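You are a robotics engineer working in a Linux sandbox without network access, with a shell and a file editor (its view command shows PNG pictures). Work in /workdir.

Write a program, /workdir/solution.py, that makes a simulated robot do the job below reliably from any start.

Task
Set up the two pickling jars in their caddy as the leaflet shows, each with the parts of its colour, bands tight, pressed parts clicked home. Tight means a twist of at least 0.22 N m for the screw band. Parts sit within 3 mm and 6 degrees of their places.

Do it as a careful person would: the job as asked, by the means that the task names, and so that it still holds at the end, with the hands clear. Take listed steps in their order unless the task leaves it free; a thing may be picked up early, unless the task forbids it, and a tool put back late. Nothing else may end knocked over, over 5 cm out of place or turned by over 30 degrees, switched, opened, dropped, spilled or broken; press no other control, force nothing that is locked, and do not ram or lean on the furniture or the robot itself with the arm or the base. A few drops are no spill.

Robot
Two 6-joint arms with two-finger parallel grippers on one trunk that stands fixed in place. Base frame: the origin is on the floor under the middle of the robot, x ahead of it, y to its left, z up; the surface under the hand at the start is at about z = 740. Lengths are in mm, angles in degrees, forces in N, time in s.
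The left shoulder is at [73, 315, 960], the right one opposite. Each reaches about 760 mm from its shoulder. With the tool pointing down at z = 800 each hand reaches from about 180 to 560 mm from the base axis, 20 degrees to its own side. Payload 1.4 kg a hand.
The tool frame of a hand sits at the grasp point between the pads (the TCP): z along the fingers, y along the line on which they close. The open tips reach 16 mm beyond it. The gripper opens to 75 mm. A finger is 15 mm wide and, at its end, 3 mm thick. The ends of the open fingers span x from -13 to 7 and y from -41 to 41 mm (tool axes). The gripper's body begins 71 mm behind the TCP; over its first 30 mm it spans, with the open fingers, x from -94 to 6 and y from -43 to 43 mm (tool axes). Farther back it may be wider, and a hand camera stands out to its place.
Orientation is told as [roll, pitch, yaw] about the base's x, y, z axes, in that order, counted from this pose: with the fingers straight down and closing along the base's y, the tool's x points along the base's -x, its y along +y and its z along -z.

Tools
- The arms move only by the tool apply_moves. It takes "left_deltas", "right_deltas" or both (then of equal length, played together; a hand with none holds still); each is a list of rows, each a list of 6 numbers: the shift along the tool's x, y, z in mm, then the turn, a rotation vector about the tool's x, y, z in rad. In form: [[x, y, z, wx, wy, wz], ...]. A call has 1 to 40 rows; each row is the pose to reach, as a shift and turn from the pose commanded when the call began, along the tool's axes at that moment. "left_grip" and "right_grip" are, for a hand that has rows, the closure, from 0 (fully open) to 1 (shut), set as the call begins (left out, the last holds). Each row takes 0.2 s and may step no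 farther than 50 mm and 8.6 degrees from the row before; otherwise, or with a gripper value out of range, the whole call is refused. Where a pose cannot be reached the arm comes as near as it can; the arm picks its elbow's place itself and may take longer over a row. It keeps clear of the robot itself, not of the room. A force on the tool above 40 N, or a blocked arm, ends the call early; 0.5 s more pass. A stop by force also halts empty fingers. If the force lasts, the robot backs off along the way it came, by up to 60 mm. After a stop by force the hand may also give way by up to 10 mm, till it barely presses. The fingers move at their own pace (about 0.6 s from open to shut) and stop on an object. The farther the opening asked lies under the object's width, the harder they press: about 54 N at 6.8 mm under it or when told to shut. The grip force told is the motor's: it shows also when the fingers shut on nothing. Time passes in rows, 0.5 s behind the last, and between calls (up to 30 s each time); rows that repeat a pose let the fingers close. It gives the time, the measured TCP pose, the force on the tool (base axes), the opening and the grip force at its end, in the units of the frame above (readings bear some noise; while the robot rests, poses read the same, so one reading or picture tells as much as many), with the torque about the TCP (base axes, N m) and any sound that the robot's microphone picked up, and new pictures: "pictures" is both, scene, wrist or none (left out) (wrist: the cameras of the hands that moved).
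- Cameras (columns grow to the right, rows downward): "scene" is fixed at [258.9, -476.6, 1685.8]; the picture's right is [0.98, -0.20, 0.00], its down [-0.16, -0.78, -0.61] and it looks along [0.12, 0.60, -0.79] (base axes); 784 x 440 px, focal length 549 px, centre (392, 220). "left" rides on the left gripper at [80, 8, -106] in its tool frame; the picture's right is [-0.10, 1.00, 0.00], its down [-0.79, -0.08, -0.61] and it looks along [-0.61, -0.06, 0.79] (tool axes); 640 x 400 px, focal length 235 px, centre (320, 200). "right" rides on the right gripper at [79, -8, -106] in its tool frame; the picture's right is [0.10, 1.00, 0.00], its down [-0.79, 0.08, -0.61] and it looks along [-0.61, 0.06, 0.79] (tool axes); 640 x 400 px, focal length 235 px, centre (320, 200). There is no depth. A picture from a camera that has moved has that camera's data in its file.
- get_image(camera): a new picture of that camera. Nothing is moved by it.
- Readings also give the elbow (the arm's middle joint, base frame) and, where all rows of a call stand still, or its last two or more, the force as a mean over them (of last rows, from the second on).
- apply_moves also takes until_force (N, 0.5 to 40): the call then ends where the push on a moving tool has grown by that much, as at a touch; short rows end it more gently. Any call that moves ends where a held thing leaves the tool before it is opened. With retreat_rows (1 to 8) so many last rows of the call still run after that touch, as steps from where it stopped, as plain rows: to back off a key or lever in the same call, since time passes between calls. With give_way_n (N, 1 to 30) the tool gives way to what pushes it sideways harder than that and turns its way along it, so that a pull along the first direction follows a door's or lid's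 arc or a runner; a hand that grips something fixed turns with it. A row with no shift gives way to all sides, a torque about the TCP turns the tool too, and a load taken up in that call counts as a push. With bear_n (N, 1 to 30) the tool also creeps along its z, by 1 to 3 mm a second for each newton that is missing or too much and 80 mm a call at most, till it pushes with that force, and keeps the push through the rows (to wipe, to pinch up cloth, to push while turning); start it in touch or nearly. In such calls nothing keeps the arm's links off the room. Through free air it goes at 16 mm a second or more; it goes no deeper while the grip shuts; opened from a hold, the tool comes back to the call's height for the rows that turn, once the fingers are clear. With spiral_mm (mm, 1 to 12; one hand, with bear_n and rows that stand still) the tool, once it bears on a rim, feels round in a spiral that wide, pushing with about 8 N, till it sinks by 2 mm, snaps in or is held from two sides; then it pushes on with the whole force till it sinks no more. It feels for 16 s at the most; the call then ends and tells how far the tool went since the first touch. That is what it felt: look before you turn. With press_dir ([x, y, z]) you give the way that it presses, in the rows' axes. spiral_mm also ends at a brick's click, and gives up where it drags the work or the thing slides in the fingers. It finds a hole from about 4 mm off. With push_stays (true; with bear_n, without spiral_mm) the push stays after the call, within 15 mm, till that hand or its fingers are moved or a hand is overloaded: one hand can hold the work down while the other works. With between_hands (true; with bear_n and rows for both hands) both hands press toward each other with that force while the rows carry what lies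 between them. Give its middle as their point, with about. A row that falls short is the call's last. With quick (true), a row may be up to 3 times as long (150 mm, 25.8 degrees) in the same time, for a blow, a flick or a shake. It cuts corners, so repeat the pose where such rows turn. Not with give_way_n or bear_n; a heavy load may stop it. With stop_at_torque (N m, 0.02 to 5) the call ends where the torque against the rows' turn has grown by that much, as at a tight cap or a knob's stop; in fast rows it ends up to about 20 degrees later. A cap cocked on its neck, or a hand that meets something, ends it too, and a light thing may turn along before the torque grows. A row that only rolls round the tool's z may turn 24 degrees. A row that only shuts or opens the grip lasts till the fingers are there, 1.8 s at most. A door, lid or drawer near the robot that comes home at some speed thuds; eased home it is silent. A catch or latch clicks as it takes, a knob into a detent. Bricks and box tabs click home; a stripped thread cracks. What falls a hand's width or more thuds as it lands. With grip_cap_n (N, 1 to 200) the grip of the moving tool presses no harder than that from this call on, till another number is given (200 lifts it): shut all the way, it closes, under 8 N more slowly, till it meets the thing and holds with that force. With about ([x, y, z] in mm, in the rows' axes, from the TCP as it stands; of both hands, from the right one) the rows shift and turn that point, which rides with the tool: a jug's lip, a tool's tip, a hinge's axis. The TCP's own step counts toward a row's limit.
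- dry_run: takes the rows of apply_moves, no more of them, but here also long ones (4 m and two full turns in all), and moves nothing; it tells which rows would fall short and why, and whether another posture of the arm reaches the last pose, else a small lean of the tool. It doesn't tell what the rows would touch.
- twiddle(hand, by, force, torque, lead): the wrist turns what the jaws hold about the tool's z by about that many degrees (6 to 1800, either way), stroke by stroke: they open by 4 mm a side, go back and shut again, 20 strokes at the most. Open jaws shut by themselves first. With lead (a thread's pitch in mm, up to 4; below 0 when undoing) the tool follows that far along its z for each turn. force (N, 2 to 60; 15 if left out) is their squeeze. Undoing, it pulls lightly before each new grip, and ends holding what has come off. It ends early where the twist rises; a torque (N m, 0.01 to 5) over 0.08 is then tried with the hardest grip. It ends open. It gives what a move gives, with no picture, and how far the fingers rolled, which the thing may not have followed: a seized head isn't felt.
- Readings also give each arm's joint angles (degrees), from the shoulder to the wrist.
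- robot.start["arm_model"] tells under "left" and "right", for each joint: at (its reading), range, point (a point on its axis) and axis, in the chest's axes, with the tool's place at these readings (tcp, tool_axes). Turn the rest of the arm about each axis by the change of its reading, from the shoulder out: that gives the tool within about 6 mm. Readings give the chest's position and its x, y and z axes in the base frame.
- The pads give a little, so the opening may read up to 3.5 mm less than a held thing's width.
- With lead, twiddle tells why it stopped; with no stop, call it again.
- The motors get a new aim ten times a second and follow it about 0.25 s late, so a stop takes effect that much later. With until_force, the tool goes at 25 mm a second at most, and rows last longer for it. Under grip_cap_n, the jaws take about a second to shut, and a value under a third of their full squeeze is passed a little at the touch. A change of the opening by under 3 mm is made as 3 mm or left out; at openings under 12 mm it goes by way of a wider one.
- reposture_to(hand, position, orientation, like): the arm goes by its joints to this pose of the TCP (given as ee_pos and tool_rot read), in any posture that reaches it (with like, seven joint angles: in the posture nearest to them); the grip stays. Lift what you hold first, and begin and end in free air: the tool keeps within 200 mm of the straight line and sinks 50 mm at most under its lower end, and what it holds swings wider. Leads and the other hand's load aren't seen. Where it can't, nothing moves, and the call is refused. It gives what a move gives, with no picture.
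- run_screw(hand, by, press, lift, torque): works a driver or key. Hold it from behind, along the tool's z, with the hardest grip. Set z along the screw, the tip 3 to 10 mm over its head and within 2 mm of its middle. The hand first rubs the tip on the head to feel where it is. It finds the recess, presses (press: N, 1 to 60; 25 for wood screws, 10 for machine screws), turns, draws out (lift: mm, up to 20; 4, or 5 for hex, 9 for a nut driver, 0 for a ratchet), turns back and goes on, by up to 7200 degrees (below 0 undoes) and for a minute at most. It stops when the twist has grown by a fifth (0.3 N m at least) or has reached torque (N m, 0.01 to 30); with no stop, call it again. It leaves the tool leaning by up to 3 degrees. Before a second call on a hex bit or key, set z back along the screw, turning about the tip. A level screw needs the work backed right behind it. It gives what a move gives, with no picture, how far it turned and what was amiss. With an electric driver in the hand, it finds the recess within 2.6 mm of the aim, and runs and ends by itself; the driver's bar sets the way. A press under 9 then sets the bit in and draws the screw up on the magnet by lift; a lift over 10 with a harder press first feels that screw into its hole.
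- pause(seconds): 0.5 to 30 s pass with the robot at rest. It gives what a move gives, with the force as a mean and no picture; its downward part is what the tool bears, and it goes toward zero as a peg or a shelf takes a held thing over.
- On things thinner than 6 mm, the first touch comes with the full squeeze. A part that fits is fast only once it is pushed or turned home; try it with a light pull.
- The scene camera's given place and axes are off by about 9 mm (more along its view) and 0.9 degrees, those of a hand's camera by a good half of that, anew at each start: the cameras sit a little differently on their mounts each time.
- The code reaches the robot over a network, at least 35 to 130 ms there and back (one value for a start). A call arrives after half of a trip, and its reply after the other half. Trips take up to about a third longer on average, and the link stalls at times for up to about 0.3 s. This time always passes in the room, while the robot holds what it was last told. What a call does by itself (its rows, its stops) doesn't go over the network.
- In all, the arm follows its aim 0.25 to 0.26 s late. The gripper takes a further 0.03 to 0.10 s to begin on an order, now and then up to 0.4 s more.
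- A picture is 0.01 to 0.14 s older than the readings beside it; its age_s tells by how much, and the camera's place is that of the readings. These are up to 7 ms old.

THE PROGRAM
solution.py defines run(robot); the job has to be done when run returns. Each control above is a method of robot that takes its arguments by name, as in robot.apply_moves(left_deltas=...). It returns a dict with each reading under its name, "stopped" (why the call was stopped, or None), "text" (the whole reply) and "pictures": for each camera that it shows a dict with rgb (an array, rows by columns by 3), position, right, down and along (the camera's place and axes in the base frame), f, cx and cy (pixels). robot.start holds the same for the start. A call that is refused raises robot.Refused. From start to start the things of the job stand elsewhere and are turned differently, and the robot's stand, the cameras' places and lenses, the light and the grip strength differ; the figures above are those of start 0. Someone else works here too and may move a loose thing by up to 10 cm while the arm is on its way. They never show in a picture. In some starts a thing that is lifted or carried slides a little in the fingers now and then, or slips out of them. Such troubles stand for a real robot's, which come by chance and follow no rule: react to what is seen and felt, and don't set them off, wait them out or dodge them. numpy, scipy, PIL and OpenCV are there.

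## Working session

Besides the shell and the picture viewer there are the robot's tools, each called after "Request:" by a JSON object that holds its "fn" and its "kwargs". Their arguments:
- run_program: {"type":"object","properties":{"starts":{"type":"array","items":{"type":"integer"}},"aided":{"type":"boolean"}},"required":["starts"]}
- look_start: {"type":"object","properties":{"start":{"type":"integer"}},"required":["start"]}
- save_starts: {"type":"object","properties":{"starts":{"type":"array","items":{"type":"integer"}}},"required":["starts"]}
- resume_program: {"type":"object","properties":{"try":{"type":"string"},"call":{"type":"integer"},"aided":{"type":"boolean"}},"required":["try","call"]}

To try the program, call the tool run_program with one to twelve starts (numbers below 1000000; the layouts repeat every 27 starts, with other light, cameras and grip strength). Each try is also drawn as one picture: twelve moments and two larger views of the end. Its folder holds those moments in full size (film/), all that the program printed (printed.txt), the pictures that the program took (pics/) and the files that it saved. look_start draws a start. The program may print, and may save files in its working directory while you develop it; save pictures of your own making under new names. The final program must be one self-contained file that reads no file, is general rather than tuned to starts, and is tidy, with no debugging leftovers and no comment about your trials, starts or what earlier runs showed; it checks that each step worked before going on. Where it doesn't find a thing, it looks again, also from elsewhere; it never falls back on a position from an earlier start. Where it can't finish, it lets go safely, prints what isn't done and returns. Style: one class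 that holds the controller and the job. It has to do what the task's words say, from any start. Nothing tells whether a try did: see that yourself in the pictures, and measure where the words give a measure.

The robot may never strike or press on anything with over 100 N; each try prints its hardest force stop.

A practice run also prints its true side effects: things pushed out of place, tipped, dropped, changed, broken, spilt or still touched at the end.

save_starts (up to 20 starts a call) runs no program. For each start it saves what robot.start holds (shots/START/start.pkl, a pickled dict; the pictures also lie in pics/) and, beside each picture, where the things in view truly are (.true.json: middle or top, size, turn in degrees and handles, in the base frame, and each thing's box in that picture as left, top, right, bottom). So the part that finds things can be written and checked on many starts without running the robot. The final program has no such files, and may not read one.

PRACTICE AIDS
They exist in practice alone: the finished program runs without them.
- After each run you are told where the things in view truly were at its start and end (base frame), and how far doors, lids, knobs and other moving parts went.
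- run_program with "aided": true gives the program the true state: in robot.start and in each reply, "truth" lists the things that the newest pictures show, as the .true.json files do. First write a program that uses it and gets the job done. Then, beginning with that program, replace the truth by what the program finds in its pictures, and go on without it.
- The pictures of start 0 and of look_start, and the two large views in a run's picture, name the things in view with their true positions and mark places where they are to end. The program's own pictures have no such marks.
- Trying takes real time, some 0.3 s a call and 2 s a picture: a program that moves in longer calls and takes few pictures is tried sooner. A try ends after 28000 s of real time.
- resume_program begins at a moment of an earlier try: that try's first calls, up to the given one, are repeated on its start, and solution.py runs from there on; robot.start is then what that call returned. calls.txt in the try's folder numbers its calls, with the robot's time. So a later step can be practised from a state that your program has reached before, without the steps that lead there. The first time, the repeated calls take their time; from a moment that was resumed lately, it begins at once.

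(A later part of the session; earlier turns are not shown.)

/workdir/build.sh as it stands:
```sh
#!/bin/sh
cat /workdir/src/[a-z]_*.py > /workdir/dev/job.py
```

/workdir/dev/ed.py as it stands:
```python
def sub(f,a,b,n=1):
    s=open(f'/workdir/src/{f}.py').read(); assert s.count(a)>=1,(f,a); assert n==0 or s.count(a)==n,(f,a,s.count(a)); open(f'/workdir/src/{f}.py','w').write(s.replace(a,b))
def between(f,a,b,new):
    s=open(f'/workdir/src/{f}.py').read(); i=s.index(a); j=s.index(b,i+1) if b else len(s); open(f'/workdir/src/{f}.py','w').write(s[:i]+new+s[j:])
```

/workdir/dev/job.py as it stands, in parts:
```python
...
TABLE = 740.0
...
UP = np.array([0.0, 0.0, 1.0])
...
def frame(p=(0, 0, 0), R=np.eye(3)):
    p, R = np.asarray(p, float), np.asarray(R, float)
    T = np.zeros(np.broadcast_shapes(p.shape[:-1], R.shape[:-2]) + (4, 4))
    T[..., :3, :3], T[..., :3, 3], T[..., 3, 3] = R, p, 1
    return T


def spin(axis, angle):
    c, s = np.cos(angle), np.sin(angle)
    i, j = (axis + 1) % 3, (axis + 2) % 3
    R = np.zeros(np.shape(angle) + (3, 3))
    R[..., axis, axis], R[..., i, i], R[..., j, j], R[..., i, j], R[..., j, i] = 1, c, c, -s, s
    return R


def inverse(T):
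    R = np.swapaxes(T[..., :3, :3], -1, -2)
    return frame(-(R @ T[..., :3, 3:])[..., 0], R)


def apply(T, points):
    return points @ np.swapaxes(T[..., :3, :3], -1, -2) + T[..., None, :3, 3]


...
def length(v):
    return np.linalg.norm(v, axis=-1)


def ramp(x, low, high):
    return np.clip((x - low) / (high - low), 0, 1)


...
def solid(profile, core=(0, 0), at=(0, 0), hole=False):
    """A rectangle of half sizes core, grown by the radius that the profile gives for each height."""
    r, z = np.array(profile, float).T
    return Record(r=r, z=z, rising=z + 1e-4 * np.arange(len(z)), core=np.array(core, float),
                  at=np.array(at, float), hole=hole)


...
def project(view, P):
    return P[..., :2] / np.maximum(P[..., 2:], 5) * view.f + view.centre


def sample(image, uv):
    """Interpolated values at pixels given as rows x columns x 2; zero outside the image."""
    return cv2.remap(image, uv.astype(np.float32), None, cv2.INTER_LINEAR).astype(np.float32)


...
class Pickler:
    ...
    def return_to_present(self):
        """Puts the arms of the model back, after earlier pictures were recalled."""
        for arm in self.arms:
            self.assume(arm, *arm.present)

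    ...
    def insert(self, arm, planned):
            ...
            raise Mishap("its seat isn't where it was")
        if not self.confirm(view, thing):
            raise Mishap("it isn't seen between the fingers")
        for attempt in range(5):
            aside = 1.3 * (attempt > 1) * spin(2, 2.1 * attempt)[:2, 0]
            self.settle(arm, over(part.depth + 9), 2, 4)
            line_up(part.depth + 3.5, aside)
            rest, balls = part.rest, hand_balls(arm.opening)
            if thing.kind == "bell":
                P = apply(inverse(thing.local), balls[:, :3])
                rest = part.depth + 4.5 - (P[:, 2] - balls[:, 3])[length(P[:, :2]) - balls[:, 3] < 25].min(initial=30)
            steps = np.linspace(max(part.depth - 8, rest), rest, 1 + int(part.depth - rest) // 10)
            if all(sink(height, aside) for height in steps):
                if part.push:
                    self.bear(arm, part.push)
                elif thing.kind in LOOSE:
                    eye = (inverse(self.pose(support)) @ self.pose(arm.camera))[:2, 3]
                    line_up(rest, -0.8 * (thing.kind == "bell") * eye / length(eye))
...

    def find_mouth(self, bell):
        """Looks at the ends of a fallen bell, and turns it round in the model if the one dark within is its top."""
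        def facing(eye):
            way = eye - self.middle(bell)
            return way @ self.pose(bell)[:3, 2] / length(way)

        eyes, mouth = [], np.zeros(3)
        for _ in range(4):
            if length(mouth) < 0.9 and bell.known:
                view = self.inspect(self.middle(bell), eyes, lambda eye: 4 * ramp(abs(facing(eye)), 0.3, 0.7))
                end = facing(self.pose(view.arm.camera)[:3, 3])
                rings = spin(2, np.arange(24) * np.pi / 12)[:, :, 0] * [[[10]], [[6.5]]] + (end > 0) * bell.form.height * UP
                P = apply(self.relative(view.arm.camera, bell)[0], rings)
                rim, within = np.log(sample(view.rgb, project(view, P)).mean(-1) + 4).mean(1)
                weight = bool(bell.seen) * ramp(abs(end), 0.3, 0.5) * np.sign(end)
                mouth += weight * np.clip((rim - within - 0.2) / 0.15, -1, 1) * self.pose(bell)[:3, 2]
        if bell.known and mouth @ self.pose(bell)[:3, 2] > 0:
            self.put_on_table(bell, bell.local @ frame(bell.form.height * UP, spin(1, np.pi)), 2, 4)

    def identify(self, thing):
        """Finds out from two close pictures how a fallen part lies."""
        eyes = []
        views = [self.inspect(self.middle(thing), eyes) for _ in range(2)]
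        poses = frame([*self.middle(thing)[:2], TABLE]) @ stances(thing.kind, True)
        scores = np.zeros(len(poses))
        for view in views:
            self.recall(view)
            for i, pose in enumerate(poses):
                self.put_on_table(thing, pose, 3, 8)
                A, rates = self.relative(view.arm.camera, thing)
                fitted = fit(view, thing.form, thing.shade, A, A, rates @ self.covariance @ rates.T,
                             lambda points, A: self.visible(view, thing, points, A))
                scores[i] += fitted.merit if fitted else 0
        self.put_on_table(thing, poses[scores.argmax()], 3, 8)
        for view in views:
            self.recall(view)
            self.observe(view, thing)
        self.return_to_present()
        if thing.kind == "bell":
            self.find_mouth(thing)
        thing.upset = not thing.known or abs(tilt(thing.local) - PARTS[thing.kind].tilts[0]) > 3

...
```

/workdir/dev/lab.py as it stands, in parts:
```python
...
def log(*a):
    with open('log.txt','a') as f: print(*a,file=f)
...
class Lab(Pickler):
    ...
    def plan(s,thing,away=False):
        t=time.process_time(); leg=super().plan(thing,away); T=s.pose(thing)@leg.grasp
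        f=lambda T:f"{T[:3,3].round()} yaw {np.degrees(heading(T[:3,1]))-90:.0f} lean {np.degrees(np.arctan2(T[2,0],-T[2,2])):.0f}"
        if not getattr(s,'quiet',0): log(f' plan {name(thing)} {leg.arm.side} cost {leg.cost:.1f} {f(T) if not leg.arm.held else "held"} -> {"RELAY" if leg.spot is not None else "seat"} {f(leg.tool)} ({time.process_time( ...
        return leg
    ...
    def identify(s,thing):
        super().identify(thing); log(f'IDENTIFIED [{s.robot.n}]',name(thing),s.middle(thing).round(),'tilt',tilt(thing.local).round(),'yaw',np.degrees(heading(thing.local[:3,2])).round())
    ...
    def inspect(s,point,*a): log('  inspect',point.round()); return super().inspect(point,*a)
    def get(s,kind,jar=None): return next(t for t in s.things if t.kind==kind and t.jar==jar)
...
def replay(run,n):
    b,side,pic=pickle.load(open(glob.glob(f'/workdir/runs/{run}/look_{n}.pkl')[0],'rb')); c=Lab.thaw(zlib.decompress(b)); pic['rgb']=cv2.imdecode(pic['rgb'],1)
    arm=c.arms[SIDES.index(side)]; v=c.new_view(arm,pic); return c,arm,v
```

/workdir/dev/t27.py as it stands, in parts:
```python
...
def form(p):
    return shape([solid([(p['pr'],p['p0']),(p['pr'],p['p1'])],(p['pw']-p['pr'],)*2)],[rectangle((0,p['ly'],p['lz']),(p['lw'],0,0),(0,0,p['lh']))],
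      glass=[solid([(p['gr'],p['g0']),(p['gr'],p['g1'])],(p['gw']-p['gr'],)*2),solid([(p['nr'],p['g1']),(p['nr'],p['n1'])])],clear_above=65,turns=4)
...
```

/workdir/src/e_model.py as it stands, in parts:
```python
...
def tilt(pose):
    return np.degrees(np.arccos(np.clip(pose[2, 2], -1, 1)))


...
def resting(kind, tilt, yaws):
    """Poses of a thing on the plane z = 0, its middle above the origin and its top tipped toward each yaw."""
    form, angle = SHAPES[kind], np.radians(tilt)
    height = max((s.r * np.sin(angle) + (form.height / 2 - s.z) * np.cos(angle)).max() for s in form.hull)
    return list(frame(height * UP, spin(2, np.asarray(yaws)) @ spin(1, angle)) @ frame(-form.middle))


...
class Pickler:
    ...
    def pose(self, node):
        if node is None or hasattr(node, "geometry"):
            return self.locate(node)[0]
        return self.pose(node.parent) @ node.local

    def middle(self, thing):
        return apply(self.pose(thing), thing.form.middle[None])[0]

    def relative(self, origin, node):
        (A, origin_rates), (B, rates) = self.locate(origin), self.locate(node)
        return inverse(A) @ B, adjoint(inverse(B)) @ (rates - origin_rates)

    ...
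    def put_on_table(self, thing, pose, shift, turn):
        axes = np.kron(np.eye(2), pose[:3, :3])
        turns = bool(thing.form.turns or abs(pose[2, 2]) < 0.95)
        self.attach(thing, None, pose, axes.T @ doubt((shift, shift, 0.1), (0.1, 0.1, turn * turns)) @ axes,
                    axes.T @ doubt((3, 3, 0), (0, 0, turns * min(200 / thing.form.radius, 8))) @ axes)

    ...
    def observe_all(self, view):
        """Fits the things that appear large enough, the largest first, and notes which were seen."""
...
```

```bash
cd /workdir/dev; grep -n "cap" ../runs/050_start127/log.txt | cut -c1-200 | sed -n '/8[0-9][0-9]/p' | head -40; sed -n 20,75p ../src/b_shapes.py; python zoom.py p.cap 40 050_start127:869 872 877 2>&1 | tail -3
```

```text
771:== p.cap at call 793 t 1227.7 real 78235
783:   look 806: p.cap(134,0.86,0.58)
785:   look 808: p.airlock(119,0.51,0.68) p.cap(134,0.74,0.61) off [-0.3  1.4 29.7] tilt 0.2
793:   look 814: p.lid(33,1.00,0.48) p.airlock(113,0.55,0.68) p.cap(134,0.76,0.56) off [ 0.9 -0.5 15.3] tilt 0.4
798:   look 818: p.lid!(33,1.00,0.35) p.airlock(110,0.55,0.66) p.cap(134,0.76,0.58) off [ 0.4  0.  14.4] tilt 0.1
804:   look 826: p.airlock(89,0.51,0.65) p.cap(115,0.98,0.73)
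806:== p.cap at call 826 t 1274.5 real 78283
807: plan p.cap right cost 3.2 [441. -29. 930.] yaw 31 lean -20 -> seat [440. -28. 929.] yaw 31 lean -20 (0.1s)
808:   look 830: p.airlock(82,0.47,0.80) p.cap(115,1.00,0.73)
814:   look 835: p.lid(25,1.00,0.47) p.airlock(90,0.52,0.85) p.cap(112,1.00,0.77)
820:== p.cap at call 842 t 1304.8 real 78317
821: DONE p.cap [0.6 0.6 1.2] tilt 0.5 
822:== o.cap at call 842 t 1304.8 real 78317
823: plan o.cap right cost 1.0 [ 424. -333.  759.] yaw -15 lean -10 -> seat [307. -37. 929.] yaw 35 lean -10 (0.2s)
824:   look 845: o.cap(111,0.97,0.74)
828:   look 848: o.cap(132,0.94,0.73)
838:   look 858: o.cap(132,0.87,0.61)
839: plan o.cap right cost 1.0 held -> seat [306. -38. 928.] yaw 35 lean -10 (0.0s)
841:MISHAP [859] o.cap: stopped in row 9 (right hand): the held thing left the tool; the commanded pose is now the measured one ['g', 'insert', 'travel', 'follow', 'send']
843:== o.cap at call 865 t 1332.3 real 78335
845:   look 867: FOUND o.cap [ 419. -266.  740.]
850:IDENTIFIED [872] o.cap [ 420. -267.  747.] tilt 0.0 yaw 112.0
851: plan o.cap right cost 1.4 [ 417. -267.  759.] yaw -0 lean -10 -> seat [309. -38. 929.] yaw 80 lean -10 (0.2s)
852:   look 875: o.cap(111,0.98,0.75)
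855:   look 877: o.cap(128,0.96,0.69)
860:   look 882: o.cap(132,0.93,0.67)
861: plan o.cap right cost 1.4 held -> seat [309. -38. 929.] yaw 80 lean -10 (0.0s)
862:   look 884: o.airlock(108,0.26,0.67) o.cap(132,0.91,0.66) off [-0.2 -1.2 29. ] tilt 0.4
868:   look 888: p.lid!(24,1.00,0.33) o.lid(21,1.00,0.60) o.airlock(96,0.41,0.64) o.cap(138,0.92,0.68) off [-0.1  0.4 15. ] tilt 0.1
877:   look 897: o.lid(21,1.00,0.54) o.airlock(93,0.42,0.73) o.cap(138,0.92,0.66) off [-0.4  0.3 13.1] tilt 0.4
886:   look 906: o.lid(21,1.00,0.60) o.airlock(94,0.44,0.70) o.cap(138,0.90,0.69) off [-0.2 -1.  14.4] tilt 0.1
897:   look 917: o.lid(21,1.00,0.65) o.airlock(97,0.41,0.63) o.cap(138,0.92,0.66) off [ 0.5 -0.1 13.7] tilt 0.5
919:== o.cap at call 940 t 1436.5 real 78485
978:== o.cap at call 998 t 1505.6 real 78628
990:== o.cap at call 1009 t 1525.8 real 78650
1070:== o.cap at call 1087 t 1627.6 real 78818
1156:== o.cap at call 1167 t 1714.0 real 78984
1250:== o.cap at call 1258 t 1823.1 real 79147
1319:== o.cap at call 1325 t 1899.0 real 79283
1674:== o.cap at call 1675 t 2343.0 real 80095
            for s in solids for i in range(max(len(s.r) - 1, 1))]


def finger_patches(opening):
    points = np.vstack([FINGER, [[7, 64, -68], [-90, 38, -62]]]) + [0, opening / 2 - 37.5, 0]
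    return [(piece * [1, side, 1], 1) for piece in (points[1:6], points[[0, 1, 5, 6, 7]]) for side in (-1, 1)]


def shape(solids, lines=(), tinted=None, glass=(), clear_above=-1, **rest):
    """Opaque solids, lines drawn on them, the part that shows the thing's colour, and glass round them."""
    hull = glass or [s for s in solids if not s.hole]
    height = max(s.z[-1] for s in hull)
    radius = max(length(s.core) + s.r.max() for s in hull)
    return Record(solids=solids, lines=[np.array(line, float) for line in lines], glass=glass, hull=hull, clear_above=clear_above,
                  tinted=patches(tinted or [s for s in solids if not s.hole]), height=height, radius=radius,
                  middle=UP * height / 2, bound=np.hypot(radius, height / 2), **rest)


def rectangle(centre, u, v):
    return [np.add(centre, np.multiply(u, a) + np.multiply(v, b))
            for a, b in ((-1, -1), (1, -1), (1, 1), (-1, 1), (-1, -1))]


POCKETS = {"purple": -68.0, "orange": 68.0}
TAG_Y = -43.7
LABEL = np.array([0, -29.6, 47.6])
LEAFLET = np.array([[0, 212, 0], [0, -212, 0], [145, -212, 267], [145, 212, 267]])
FINGER = np.array([[6, 62.6, -52], [6, 45.4, -11.6], [5.6, 40.7, 16.1], [5.6, 38, 16.1],
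                   [-7.4, 37.6, 14.6], [-47, 39.5, -31]])

SHAPES = {
    "caddy": shape(
        [solid([(0, 0), (0, 34)], (125, 55)), solid([(10.4, 10), (10.4, 34)], hole=True)]
        + [solid([(2, 10), (2, 32), (4, 34)], (28, 28), (x, 0), hole=True) for x in POCKETS.values()],
        [rectangle((x, TAG_Y, 34), (28.4, 0, 0), (0, 6.9, 0)) for x in POCKETS.values()], turns=2),
    "jar": shape(
        [solid([(7.3, 4.2), (7.3, 72.8)], (19.5, 19.5))], [rectangle(LABEL, (20.5, 0, 0), (0, 0, 11.7))],
        glass=[solid([(8, 0), (8, 78.2)], (21, 21)), solid([(25, 78.2), (25, 102)])], clear_above=65, turns=4),
    "weight": shape([solid([(18.8, 0), (20, 2), (20, 8.7), (6.8, 8.7), (6.8, 25.6), (4.8, 27.5)])], turns=0),
    "lid": shape([solid([(19.5, 0), (21, 4.8), (25, 4.8), (25, 7.3), (11.9, 7.3), (11.9, 18)]),
                  solid([(7, 0), (7, 16), (8.2, 18)], hole=True)], turns=0),
    "band": shape([solid([(29, 0), (29, 12.7), (28, 15)]),
                   solid([(25.5, 0), (25.5, 13), (20.3, 13), (20.3, 15)], hole=True)],
                  tinted=[solid([(29, 13), (28, 15)]), solid([(20.3, 14)], hole=True)], turns=0),
    "grommet": shape([solid([(5.4, 0), (7, 2), (7, 8), (11, 8), (11, 17)]),
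                      solid([(3.7, 0), (3.7, 16), (4.7, 17)], hole=True)], turns=0),
    "airlock": shape([solid([(2.4, 0), (3.4, 1), (3.4, 13), (7.3, 13), (16.5, 18.3), (16.5, 21.9),
                             (4.1, 21.9), (4.1, 50.3), (2.5, 52)])],
                     glass=[solid([(3.4, 0), (3.4, 18.3)]), solid([(16.5, 18.3), (16.5, 60)])], turns=0),
    "bell": shape([solid([(11, 0), (11, 28.8), (6, 30)]), solid([(9.5, 0), (9.5, 28)], hole=True)], turns=0),
    "cap": shape([solid([(19.5, 0), (19.5, 12.4), (10, 14)]), solid([(17, 0), (17, 11)], hole=True)], turns=0),
    "tamper": shape([solid([(10, 0), (10, 32), (6.9, 46), (6.9, 70), (11, 81), (11, 98), (7, 104)])], turns=0),
    "holder": shape([solid([(24, 0), (24, 11), (19.7, 30)]), solid([(11, 11), (11, 30)], hole=True)], turns=0),
    "block": shape([solid([(0, 0), (0, 21.5)], (24, 24)), solid([(3.9, 5), (3.9, 21.5)], hole=True)], turns=4),
    "fingers": Record(solids=[], glass=[], clear_above=-99, lines=[FINGER, FINGER * [1, -1, 1]], tinted=finger_patches(75),
                      middle=np.zeros(3), bound=60),
```

```bash
cd /workdir/dev; W=270 RAW=1 python zoom.py o.cap 34 050_start127:845 848 869 872 875 877 882 2>&1 | tail -3; cp ../v/a.png ../v/b.png;  W=270 python zoom.py o.cap 34 050_start127:845 848 869 872 875 877 882
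```

```text
(no output)
```

View /workdir/v/a.png

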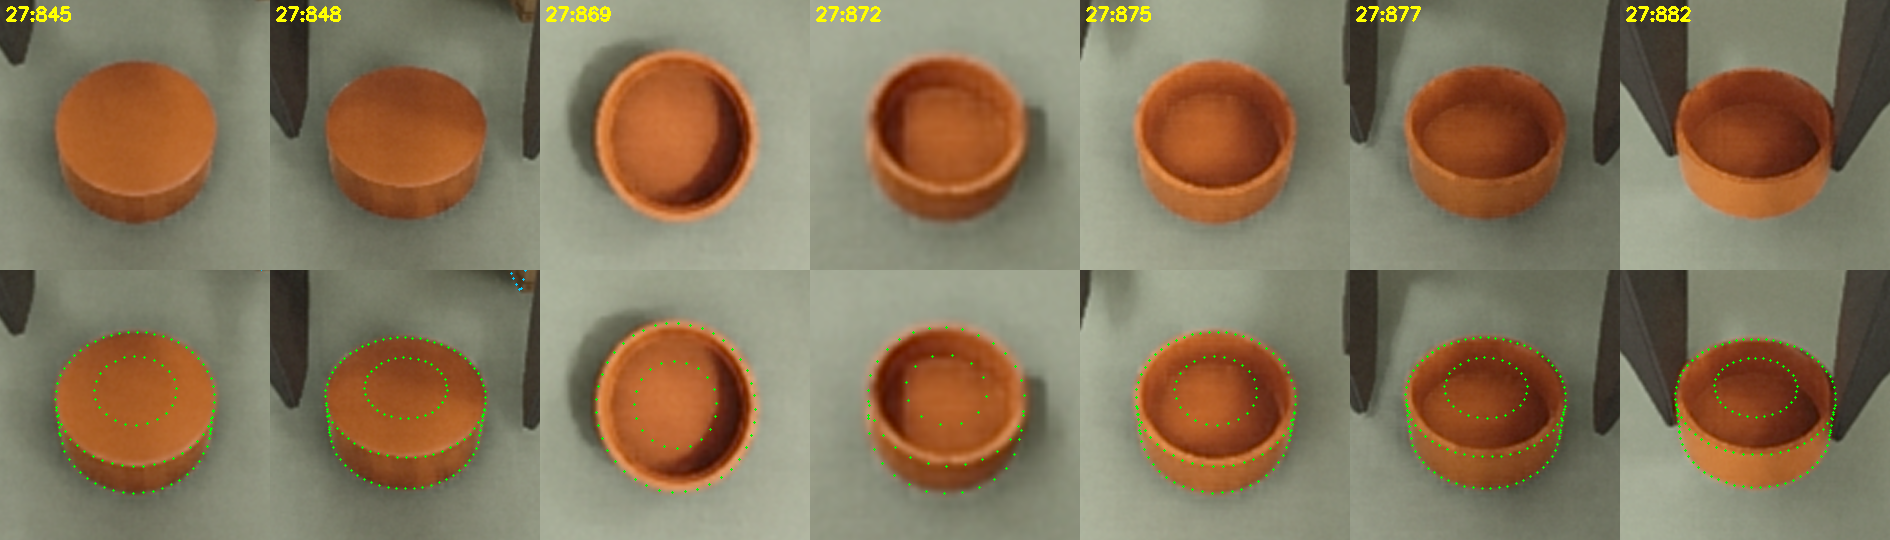

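```bash
cd /workdir/dev; cat > t_cm.py <<'E'
from lab import *
import re
def meas(c,v,t):
    end=1; A=c.relative(v.arm.camera,t)[0]; eye=inverse(A)[:3,3]-t.form.middle
    out=[]
    for R in ((18.25,14),(18.25,15)):
        rings = spin(2, np.arange(24) * np.pi / 12)[:, :, 0] * np.array(R)[:,None,None] + t.form.height * UP
        rim, within = np.log(sample(v.rgb, project(v, apply(A,rings))).mean(-1) + 4).mean(1); out.append(rim-within)
    return np.round([eye[2]/length(eye),length(eye),*out],2)
for n in (845,848,867,869,872,875,877):
    c,arm,v=replay('050_start127',n); c.observe_all(v); t=c.get('cap','orange')
    if t.known: print(n,meas(c,v,t))
for run in sorted(glob.glob('/workdir/runs/050_start*')):
    L=open(run+'/log.txt').read(); r=[]
    ns=[(int(m[1]),m[2]) for m in re.finditer(r'look (\d+):[^\n]*?([po])\.cap\(',L) if 'off' not in L[m.start():L.index('\n',m.start())]]
    for n,col in ns[::max(1,len(ns)//5)][:6]:
        c,arm,v=replay(run.split('/')[-1],n); t=c.get('cap',{'p':'purple','o':'orange'}[col])
        if t.parent is None and t.known: c.observe_all(v); r.append(f'{col}{meas(c,v,t)[[0,2,3]]}')
    print(run[-3:],*r)
E
python t_cm.py
```

```text
845 [  0.83 156.96   0.05   0.05]
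848 [  0.76 134.25   0.07   0.05]
869 [  1.   199.77   0.78   0.87]
872 [  0.84 298.4    0.55   0.57]
875 [  0.83 159.9    0.36   0.35]
877 [  0.75 135.03   0.27   0.25]
125 p[0.57 0.01 0.01] o[0.76 0.07 0.06]
127 p[0.64 0.05 0.06] o[0.65 0.46 0.45] o[0.71 0.2  0.19] o[-0.48 -0.06 -0.03]
128 o[0.51 0.05 0.04] o[ 0.61 -0.08 -0.08] p[0.6  0.15 0.14]
129 p[0.51 0.04 0.05] o[ 0.71 -0.05 -0.05]
130 p[0.54 0.15 0.15] o[0.74 0.   0.  ]
131 o[ 0.78 -0.2  -0.2 ] o[0.63 0.01 0.02] p[0.35 0.02 0.02]
132 p[0.64 0.11 0.12] o[0.63 0.06 0.06]
133 o[0.5  0.03 0.03] o[0.57 0.02 0.02] o[0.42 0.06 0.04]
134
135
136 p[0.66 0.18 0.18] o[ 0.92 -0.16 -0.15]
172
```

```bash
cd /workdir/dev; python - <<'E'
from ed import *
between('i_job','    def find_mouth(self, bell):','    def identify(self','''    def find_mouth(self, cup):
        """Looks at the ends of a fallen bell or cap, and turns it round in the model if the one dark within is its top."""
        def facing(eye):
            way = eye - self.middle(cup)
            return way @ self.pose(cup)[:3, 2] / length(way)

        outer, inner = (solid.r[0] for solid in cup.form.solids)
        rings = spin(2, np.arange(24) * np.pi / 12)[:, :, 0] * [[[(outer + inner) / 2 - 0.2]], [[inner - 3]]]
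        eyes, mouth = [], np.zeros(3)
        for _ in range(4):
            if length(mouth) < 0.9 and cup.known:
                view = self.inspect(self.middle(cup), eyes, lambda eye: 6 * ramp(abs(facing(eye)), 0.3, 0.9))
                end = facing(self.pose(view.arm.camera)[:3, 3])
                P = apply(self.relative(view.arm.camera, cup)[0], rings + (end > 0) * cup.form.height * UP)
                rim, within = np.log(sample(view.rgb, project(view, P)).mean(-1) + 4).mean(1)
                weight = bool(cup.seen) * ramp(abs(end), 0.3, 0.5) * np.sign(end)
                mouth += weight * np.clip((rim - within - 0.2) / 0.15, -1, 1) * self.pose(cup)[:3, 2]
        if cup.known and mouth @ self.pose(cup)[:3, 2] > 0:
            self.put_on_table(cup, cup.local @ frame(cup.form.height * UP, spin(1, np.pi)), 2, 4)

''')
sub('i_job','''        if thing.kind == "bell":
            self.find_mouth(thing)''','''        if thing.kind in ("bell", "cap"):
            self.find_mouth(thing)''')
E
../build.sh; cat wrapper.py; grep -n "IDENTIFIED" ../runs/*/log.txt | cut -c1-150; cat > t_rt.py <<'E'
from lab import *
c,arm,v=replay('050_start127',872); c.observe_all(v); c.return_to_present()
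t=c.get('cap','orange'); m=c.middle(t)
for tl,yaw in ((180,0),(90,0),(90,1.5),(90,3)):
    c.put_on_table(t,frame([*m[:2],TABLE])@resting('cap',tl,[yaw])[0],2,4); t.upset=True
    t0=time.time(); leg=c.plan(t); T=c.pose(t)@leg.grasp
    print(tl,yaw,leg.arm.side,round(leg.cost,1),'grasp z',T[:3,2],'y',T[:3,1],T[:3,3].round(),'spot tilt',None if leg.spot is None else tilt(leg.spot),'z',leg.tool[:3,2],leg.tool[:3,3].round(),round(time.time()-t0))
E
python t_rt.py
```

```text
import sys; sys.path.insert(0,'/workdir/dev')
from lab import *
Lab.verbose=2
def run(robot): Lab(Counter(robot)).work()
../runs/028_start46/log.txt:17:IDENTIFIED [53] p.jar [488.  98. 791.] tilt 0.0 yaw -159.0
../runs/031_start30/log.txt:392:IDENTIFIED [950] p.airlock [443. 262. 757.] tilt 90.0 yaw -2.0
../runs/031_start34/log.txt:309:IDENTIFIED [658] p.bell [ 501. -370.  755.] tilt 0.0 yaw 136.0
../runs/036_start66/log.txt:47:IDENTIFIED [80] o.jar [ 510. -306.  791.] tilt 0.0 yaw -156.0
../runs/036_start66/log.txt:1023:IDENTIFIED [1094] .tamper [ 257. -197.  751.] tilt 90.0 yaw -138.0
../runs/036_start66/log.txt:1058:IDENTIFIED [1130] .tamper [343. 100. 751.] tilt 90.0 yaw -30.0
../runs/036_start77/log.txt:499:IDENTIFIED [569] p.grommet [530. 263. 748.] tilt 180.0 yaw -82.0
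../runs/036_start77/log.txt:507:IDENTIFIED [575] p.grommet [530. 262. 748.] tilt 180.0 yaw -107.0
../runs/039_start82/log.txt:360:IDENTIFIED [425] p.grommet [358. 136. 749.] tilt 56.0 yaw -118.0
../runs/039_start82/log.txt:490:IDENTIFIED [557] p.grommet [389. 134. 748.] tilt 0.0 yaw 41.0
../runs/039_start86/log.txt:70:IDENTIFIED [98] o.jar [ 318. -283.  791.] tilt 0.0 yaw -108.0
../runs/039_start87/log.txt:661:IDENTIFIED [736] o.bell [432.  12. 751.] tilt 90.0 yaw 150.0
../runs/039_start90/log.txt:502:IDENTIFIED [575] p.airlock [333. 135. 757.] tilt 90.0 yaw -85.0
../runs/041_start102/log.txt:413:IDENTIFIED [464] p.grommet [455. 123. 751.] tilt 90.0 yaw -152.0
../runs/041_start102/log.txt:445:IDENTIFIED [496] p.grommet [382. 358. 748.] tilt 0.0 yaw 125.0
../runs/043_start106/log.txt:107:IDENTIFIED [142] o.jar [ 676. -260.  791.] tilt 0.0 yaw -161.0
../runs/043_start107/log.txt:460:IDENTIFIED [509] p.grommet [396. -20. 751.] tilt 90.0 yaw -0.0
../runs/043_start107/log.txt:625:IDENTIFIED [668] p.grommet [377.  44. 751.] tilt 90.0 yaw -33.0
../runs/043_start107/log.txt:956:IDENTIFIED [1016] o.bell [ 738. -200.  755.] tilt 180.0 yaw 21.0
../runs/043_start107/log.txt:979:IDENTIFIED [1041] o.bell [ 709. -187.  755.] tilt 180.0 yaw 35.0
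../runs/043_start107/log.txt:1001:IDENTIFIED [1065] o.bell [ 684. -191.  755.] tilt 180.0 yaw 38.0
../runs/043_start107/log.txt:1009:IDENTIFIED [1071] o.bell [ 685. -189.  751.] tilt 90.0 yaw 65.0
../runs/043_start107/log.txt:1028:IDENTIFIED [1089] o.bell [ 685. -191.  755.] tilt 180.0 yaw 37.0
../runs/043_start109/log.txt:396:IDENTIFIED [458] p.grommet [372. 140. 749.] tilt 56.0 yaw 0.0
../runs/043_start109/log.txt:627:IDENTIFIED [706] p.bell [394. 235. 751.] tilt 90.0 yaw -20.0
../runs/043_start109/log.txt:654:IDENTIFIED [732] p.bell [387.  35. 751.] tilt 90.0 yaw -33.0
../runs/043_start109/log.txt:681:IDENTIFIED [758] p.bell [380.  42. 751.] tilt 90.0 yaw -31.0
../runs/043_start109/log.txt:708:IDENTIFIED [784] p.bell [378.  40. 751.] tilt 90.0 yaw -30.0
../runs/043_start109/log.txt:735:IDENTIFIED [810] p.bell [378.  41. 751.] tilt 90.0 yaw -29.0
../runs/043_start109/log.txt:762:IDENTIFIED [836] p.bell [378.  62. 751.] tilt 90.0 yaw -31.0
../runs/043_start109/log.txt:791:IDENTIFIED [864] p.bell [379. 221. 751.] tilt 90.0 yaw -1.0
../runs/043_start109/log.txt:819:IDENTIFIED [891] p.bell [386.  53. 751.] tilt 90.0 yaw -35.0
../runs/043_start109/log.txt:851:IDENTIFIED [922] p.bell [379.  62. 751.] tilt 90.0 yaw -32.0
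../runs/043_start109/log.txt:880:IDENTIFIED [950] p.bell [379.  62. 751.] tilt 90.0 yaw 149.0
../runs/043_start109/log.txt:1389:IDENTIFIED [1417] p.bell [370. 149. 755.] tilt 0.0 yaw -165.0
../runs/043_start109/log.txt:2712:IDENTIFIED [2601] p.bell [364. -69. 751.] tilt 90.0 yaw 45.0
../runs/043_start126/log.txt:755:IDENTIFIED [823] o.bell [ 879. -353.  751.] tilt 90.0 yaw -85.0
../runs/047_start109/log.txt:10:IDENTIFIED [709] p.bell [393. 235. 751.] tilt 90.0 yaw -20.0
../runs/047_start109/log.txt:42:IDENTIFIED [743] p.bell [371.  44. 755.] tilt 0.0 yaw 129.0
../runs/048_start120/log.txt:624:IDENTIFIED [713] o.airlock [243.  94. 757.] tilt 90.0 yaw -72.0
../runs/048_start120/log.txt:807:IDENTIFIED [894] o.cap [ 311. -472.  747.] tilt 0.0 yaw -115.0
../runs/048_start124/log.txt:27:IDENTIFIED [62] o.jar [ 370. -564.  791.] tilt 0.0 yaw 91.0
../runs/048_start124/log.txt:880:IDENTIFIED [930] p.cap [405.  81. 747.] tilt 0.0 yaw -112.0
../runs/050_start127/log.txt:850:IDENTIFIED [872] o.cap [ 420. -267.  747.] tilt 0.0 yaw 112.0
../runs/050_start127/log.txt:1756:IDENTIFIED [1755] o.cap [381.  99. 747.] tilt 180.0 yaw -164.0
../runs/050_start127/log.txt:1788:IDENTIFIED [1787] o.cap [386. 318. 747.] tilt 180.0 yaw 132.0
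../runs/050_start127/log.txt:1823:IDENTIFIED [1822] o.cap [388. 317. 747.] tilt 180.0 yaw 152.0
../runs/050_start127/log.txt:1858:IDENTIFIED [1857] o.cap [387. 317. 747.] tilt 180.0 yaw 80.0
../runs/050_start127/log.txt:1888:IDENTIFIED [1887] o.cap [386. 319. 747.] tilt 180.0 yaw 160.0
../runs/050_start127/log.txt:1924:IDENTIFIED [1923] o.cap [389. 316. 747.] tilt 180.0 yaw 101.0
../runs/050_start127/log.txt:1956:IDENTIFIED [1955] o.cap [390. 312. 747.] tilt 180.0 yaw 96.0
../runs/050_start127/log.txt:1989:IDENTIFIED [1988] o.cap [384. 317. 747.] tilt 0.0 yaw 127.0
../runs/050_start131/log.txt:570:IDENTIFIED [624] o.bell [ 365. -218.  755.] tilt 0.0 yaw -133.0
../runs/050_start135/log.txt:33:IDENTIFIED [64] p.jar [543. 427. 791.] tilt 0.0 yaw 0.0
180 0 right 19.7 grasp z [ 0.64  0.   -0.77] y [0. 1. 0.] [ 413. -266.  759.] spot tilt 100.0 z [ 0.29  0.58 -0.77] [ 375. -389.  769.] 7
90 0 right 7.8 grasp z [-0.26  0.   -0.97] y [0. 1. 0.] [ 425. -266.  768.] spot tilt None z [ 0.16  0.95 -0.26] [308. -44. 922.] 5
90 1.5 right 10.6 grasp z [ 0.02  0.26 -0.97] y [-1.    0.07 -0.  ] [ 420. -266.  768.] spot tilt 90.0 z [ 0.23 -0.11 -0.97] [ 341. -240.  768.] 5
90 3 right 10.3 grasp z [ 0.09 -0.01 -1.  ] y [0.14 0.99 0.  ] [ 415. -266.  768.] spot tilt 90.0 z [ 0.01 -0.09 -1.  ] [ 380. -375.  768.] 5
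```

```bash
cd /workdir/dev; sed -n 1735,1830p ../runs/050_start127/log.txt | grep -v "glide\|settle" | cut -c1-200; sed -n 1985,2100p ../runs/050_start127/log.txt | grep -v "glide\|settle" | cut -c1-200 | head -30
```

```text
   look 1733: p.lid!(23,1.00,0.25) o.lid!(19,1.00,0.35) o.band(167,0.88,0.86) p.grommet!(13,1.00,0.33) o.airlock(93,0.29,0.78) o.cap(138,0.99,0.60) off [-0.8  1.  14.7] tilt 0.3
  bear [1734-1736] 3 off [-0.9  0.7 12.2] tilt 0.8 F [ 0.2 -0.1 -0.5] Mz 0.02 w 38.1
  bear [1736-1738] 6 off [-1.2  0.7 11.9] tilt 0.8 F [-0.5  0.1  0.8] Mz -0.01 w 38.1
MISHAP [1738] o.cap: it doesn't go in ['g', 'insert']
  recover [1738-1742] off [-1.3  0.6 30. ] tilt 0.5 F [-0.9  0.3 -0.6] Mz -0.01 w 38.1
== o.cap at call 1742 t 2414.1 real 80250
 plan o.cap left cost inf [308. -36. 940.] yaw -205 lean -180 -> seat [308. -34. 926.] yaw -55 lean -10 (2.7s)
  put_back [1742-1747]  F [-0.2  0.  -0.7] Mz 0.0 w 55.1
== o.cap at call 1747 t 2427.2 real 80266
  inspect [381.  98. 740.]
   look 1749: FOUND o.cap [382.  98. 740.]
  inspect [382.  98. 747.]
   look 1752:
  inspect [382.  99. 747.]
   look 1755:
IDENTIFIED [1755] o.cap [381.  99. 747.] tilt 180.0 yaw -164.0
 plan o.cap left cost 19.5 [375. 103. 759.] yaw -30 lean -40 -> RELAY [379. 350. 769.] yaw -266 lean 40 (6.8s)
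   look 1758: o.cap(159,0.80,0.69)
   look 1760: o.lid!(16,0.00,0.37) o.cap(155,0.54,0.75)
  close_on [1760-1766]  F [ 0.2 -0.2  0.1] Mz -0.01 w 38.1
   look 1768: o.cap(154,0.56,0.75)
 plan o.cap left cost 19.1 held -> RELAY [379. 349. 768.] yaw -266 lean 40 (4.0s)
   look 1771: o.cap(154,0.41,0.69)
  bear [1775-1777] 1  F [-0.1  0.3  0.5] Mz -0.01 w 38.1
  set_down [1768-1780]  F [ 0.   1.  -0.2] Mz -0.01 w 55.1
== o.cap at call 1780 t 2509.8 real 80337
  inspect [384. 337. 740.]
   look 1782: FOUND o.cap [386. 318. 754.]
  inspect [386. 318. 747.]
   look 1784:
  inspect [386. 319. 747.]
   look 1787:
IDENTIFIED [1787] o.cap [386. 318. 747.] tilt 180.0 yaw 132.0
 plan o.cap left cost 19.9 [379. 317. 759.] yaw 15 lean -40 -> RELAY [379. 350. 769.] yaw -266 lean 40 (6.5s)
   look 1790: o.cap(158,0.91,0.72)
   look 1794: o.cap(156,0.69,0.64)
  close_on [1794-1801]  F [ 0.6  0.  -0. ] Mz 0.02 w 37.7
   look 1803: o.cap(155,0.62,0.66)
 plan o.cap left cost 19.0 held -> RELAY [379. 350. 768.] yaw -266 lean 39 (3.8s)
   look 1806: o.cap(156,0.44,0.67)
  bear [1810-1812] 1  F [-0.6 -0.4  1.5] Mz -0.01 w 37.7
  set_down [1803-1815]  F [ 0.2  0.3 -1.3] Mz -0.01 w 54.8
== o.cap at call 1815 t 2584.3 real 80406
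  inspect [385. 340. 740.]
   look 1817: FOUND o.cap [388. 317. 740.]
  inspect [388. 317. 747.]
   look 1819:
  inspect [388. 317. 747.]
   look 1822:
IDENTIFIED [1822] o.cap [388. 317. 747.] tilt 180.0 yaw 152.0
 plan o.cap left cost 19.9 [382. 315. 759.] yaw 15 lean -40 -> RELAY [379. 350. 769.] yaw -266 lean 40 (6.8s)
   look 1825: o.cap(158,0.92,0.74)
   look 1829: o.cap(156,0.70,0.74)
  inspect [384. 317. 747.]
   look 1985:
  inspect [384. 317. 747.]
   look 1988:
IDENTIFIED [1988] o.cap [384. 317. 747.] tilt 0.0 yaw 127.0
 plan o.cap left cost 1.5 [380. 317. 759.] yaw -0 lean -15 -> seat [309. -35. 930.] yaw -55 lean -15 (0.1s)
   look 1991: o.cap(111,0.97,0.71)
   look 1995: o.cap(133,0.95,0.54)
  close_on [1995-2003]  F [ 0.6 -0.  -0. ] Mz 0.01 w 38.1
   look 2005: o.cap(129,0.95,0.64)
 plan o.cap left cost 1.3 held -> seat [309. -34. 928.] yaw -55 lean -15 (0.0s)
   look 2007: p.lid!(23,1.00,0.32) o.airlock(117,0.49,0.73) o.cap(133,0.88,0.62) off [-2.4 -4.3 29.7] tilt 0.3
   look 2012: p.lid!(22,1.00,0.25) o.lid(26,1.00,0.50) o.airlock(102,0.66,0.76) o.cap(133,0.89,0.62) off [-0.6 -0.7 15.2] tilt 0.2
   look 2016: p.lid!(22,1.00,0.20) o.lid(26,1.00,0.48) o.airlock(102,0.69,0.77) o.cap(133,0.89,0.64) off [-0.5 -0.  14.6] tilt 0.0
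  bear [2017-2019] 3 off [-1.  -1.4 12.1] tilt 1.0 F [-1.2  1.4 -0.9] Mz 0.0 w 38.1
  bear [2019-2021] 6 off [-0.9 -1.6 12. ] tilt 1.0 F [-0.6  1.4 -0.3] Mz 0.04 w 38.1
   look 2026: p.lid!(22,1.00,0.16) o.lid(26,1.00,0.55) o.airlock(108,0.65,0.74) o.cap(133,0.89,0.62) off [-0.3 -0.1 13.8] tilt 0.2
  bear [2027-2029] 3 off [-0.6 -0.8 12. ] tilt 0.4 F [-0.9  0.   0.4] Mz -0.01 w 38.1
  bear [2029-2031] 6 off [-0.4 -0.6 11.8] tilt 0.3 F [-1.2  0.9 -0.9] Mz 0.03 w 38.1
   look 2037: p.lid!(22,1.00,0.18) o.lid(26,1.00,0.49) o.airlock(108,0.69,0.80) o.cap(133,0.90,0.61) off [-0.5 -0.9 13.1] tilt 0.2
  bear [2038-2040] 3 off [-0.9 -2.8 12. ] tilt 0.8 F [-0.7  0.5  0. ] Mz -0.02 w 38.1
  bear [2040-2042] 6 off [-0.7 -2.8 12. ] tilt 0.8 F [-1.4  0.5  0.3] Mz 0.01 w 38.1
   look 2048: p.lid!(22,1.00,0.28) o.lid(26,1.00,0.51) o.airlock(105,0.64,0.65) o.cap(133,0.89,0.62) off [ 2.3 -0.2 15.1] tilt 0.1
   look 2051: p.lid!(22,1.00,0.30) o.lid(26,1.00,0.50) o.airlock(103,0.67,0.68) o.cap(133,0.87,0.62) off [ 1.7 -0.6 14.4] tilt 0.1
  bear [2052-2054] 3 off [ 2.  -0.9 12.3] tilt 0.7 F [-0.5  0.8  0.8] Mz 0.01 w 38.1
  bear [2054-2056] 6 off [ 2.1 -0.8 12.2] tilt 0.7 F [-0.6  1.1  0.8] Mz -0.03 w 38.1
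   look 2060: p.lid!(22,1.00,0.23) o.lid(26,1.00,0.48) o.airlock(101,0.68,0.70) o.cap(133,0.90,0.62) off [-0.6  0.8 14. ] tilt 0.1
  bear [2061-2063] 3 off [-1.4 -0.1 11.9] tilt 0.8 F [-0.1 -0.4  0.2] Mz -0.01 w 38.1
  bear [2063-2065] 6 off [-1.4  0.1 12.1] tilt 0.7 F [0.  0.  0.4] Mz -0.01 w 38.1
MISHAP [2065] o.cap: it doesn't go in ['g', 'insert']
```

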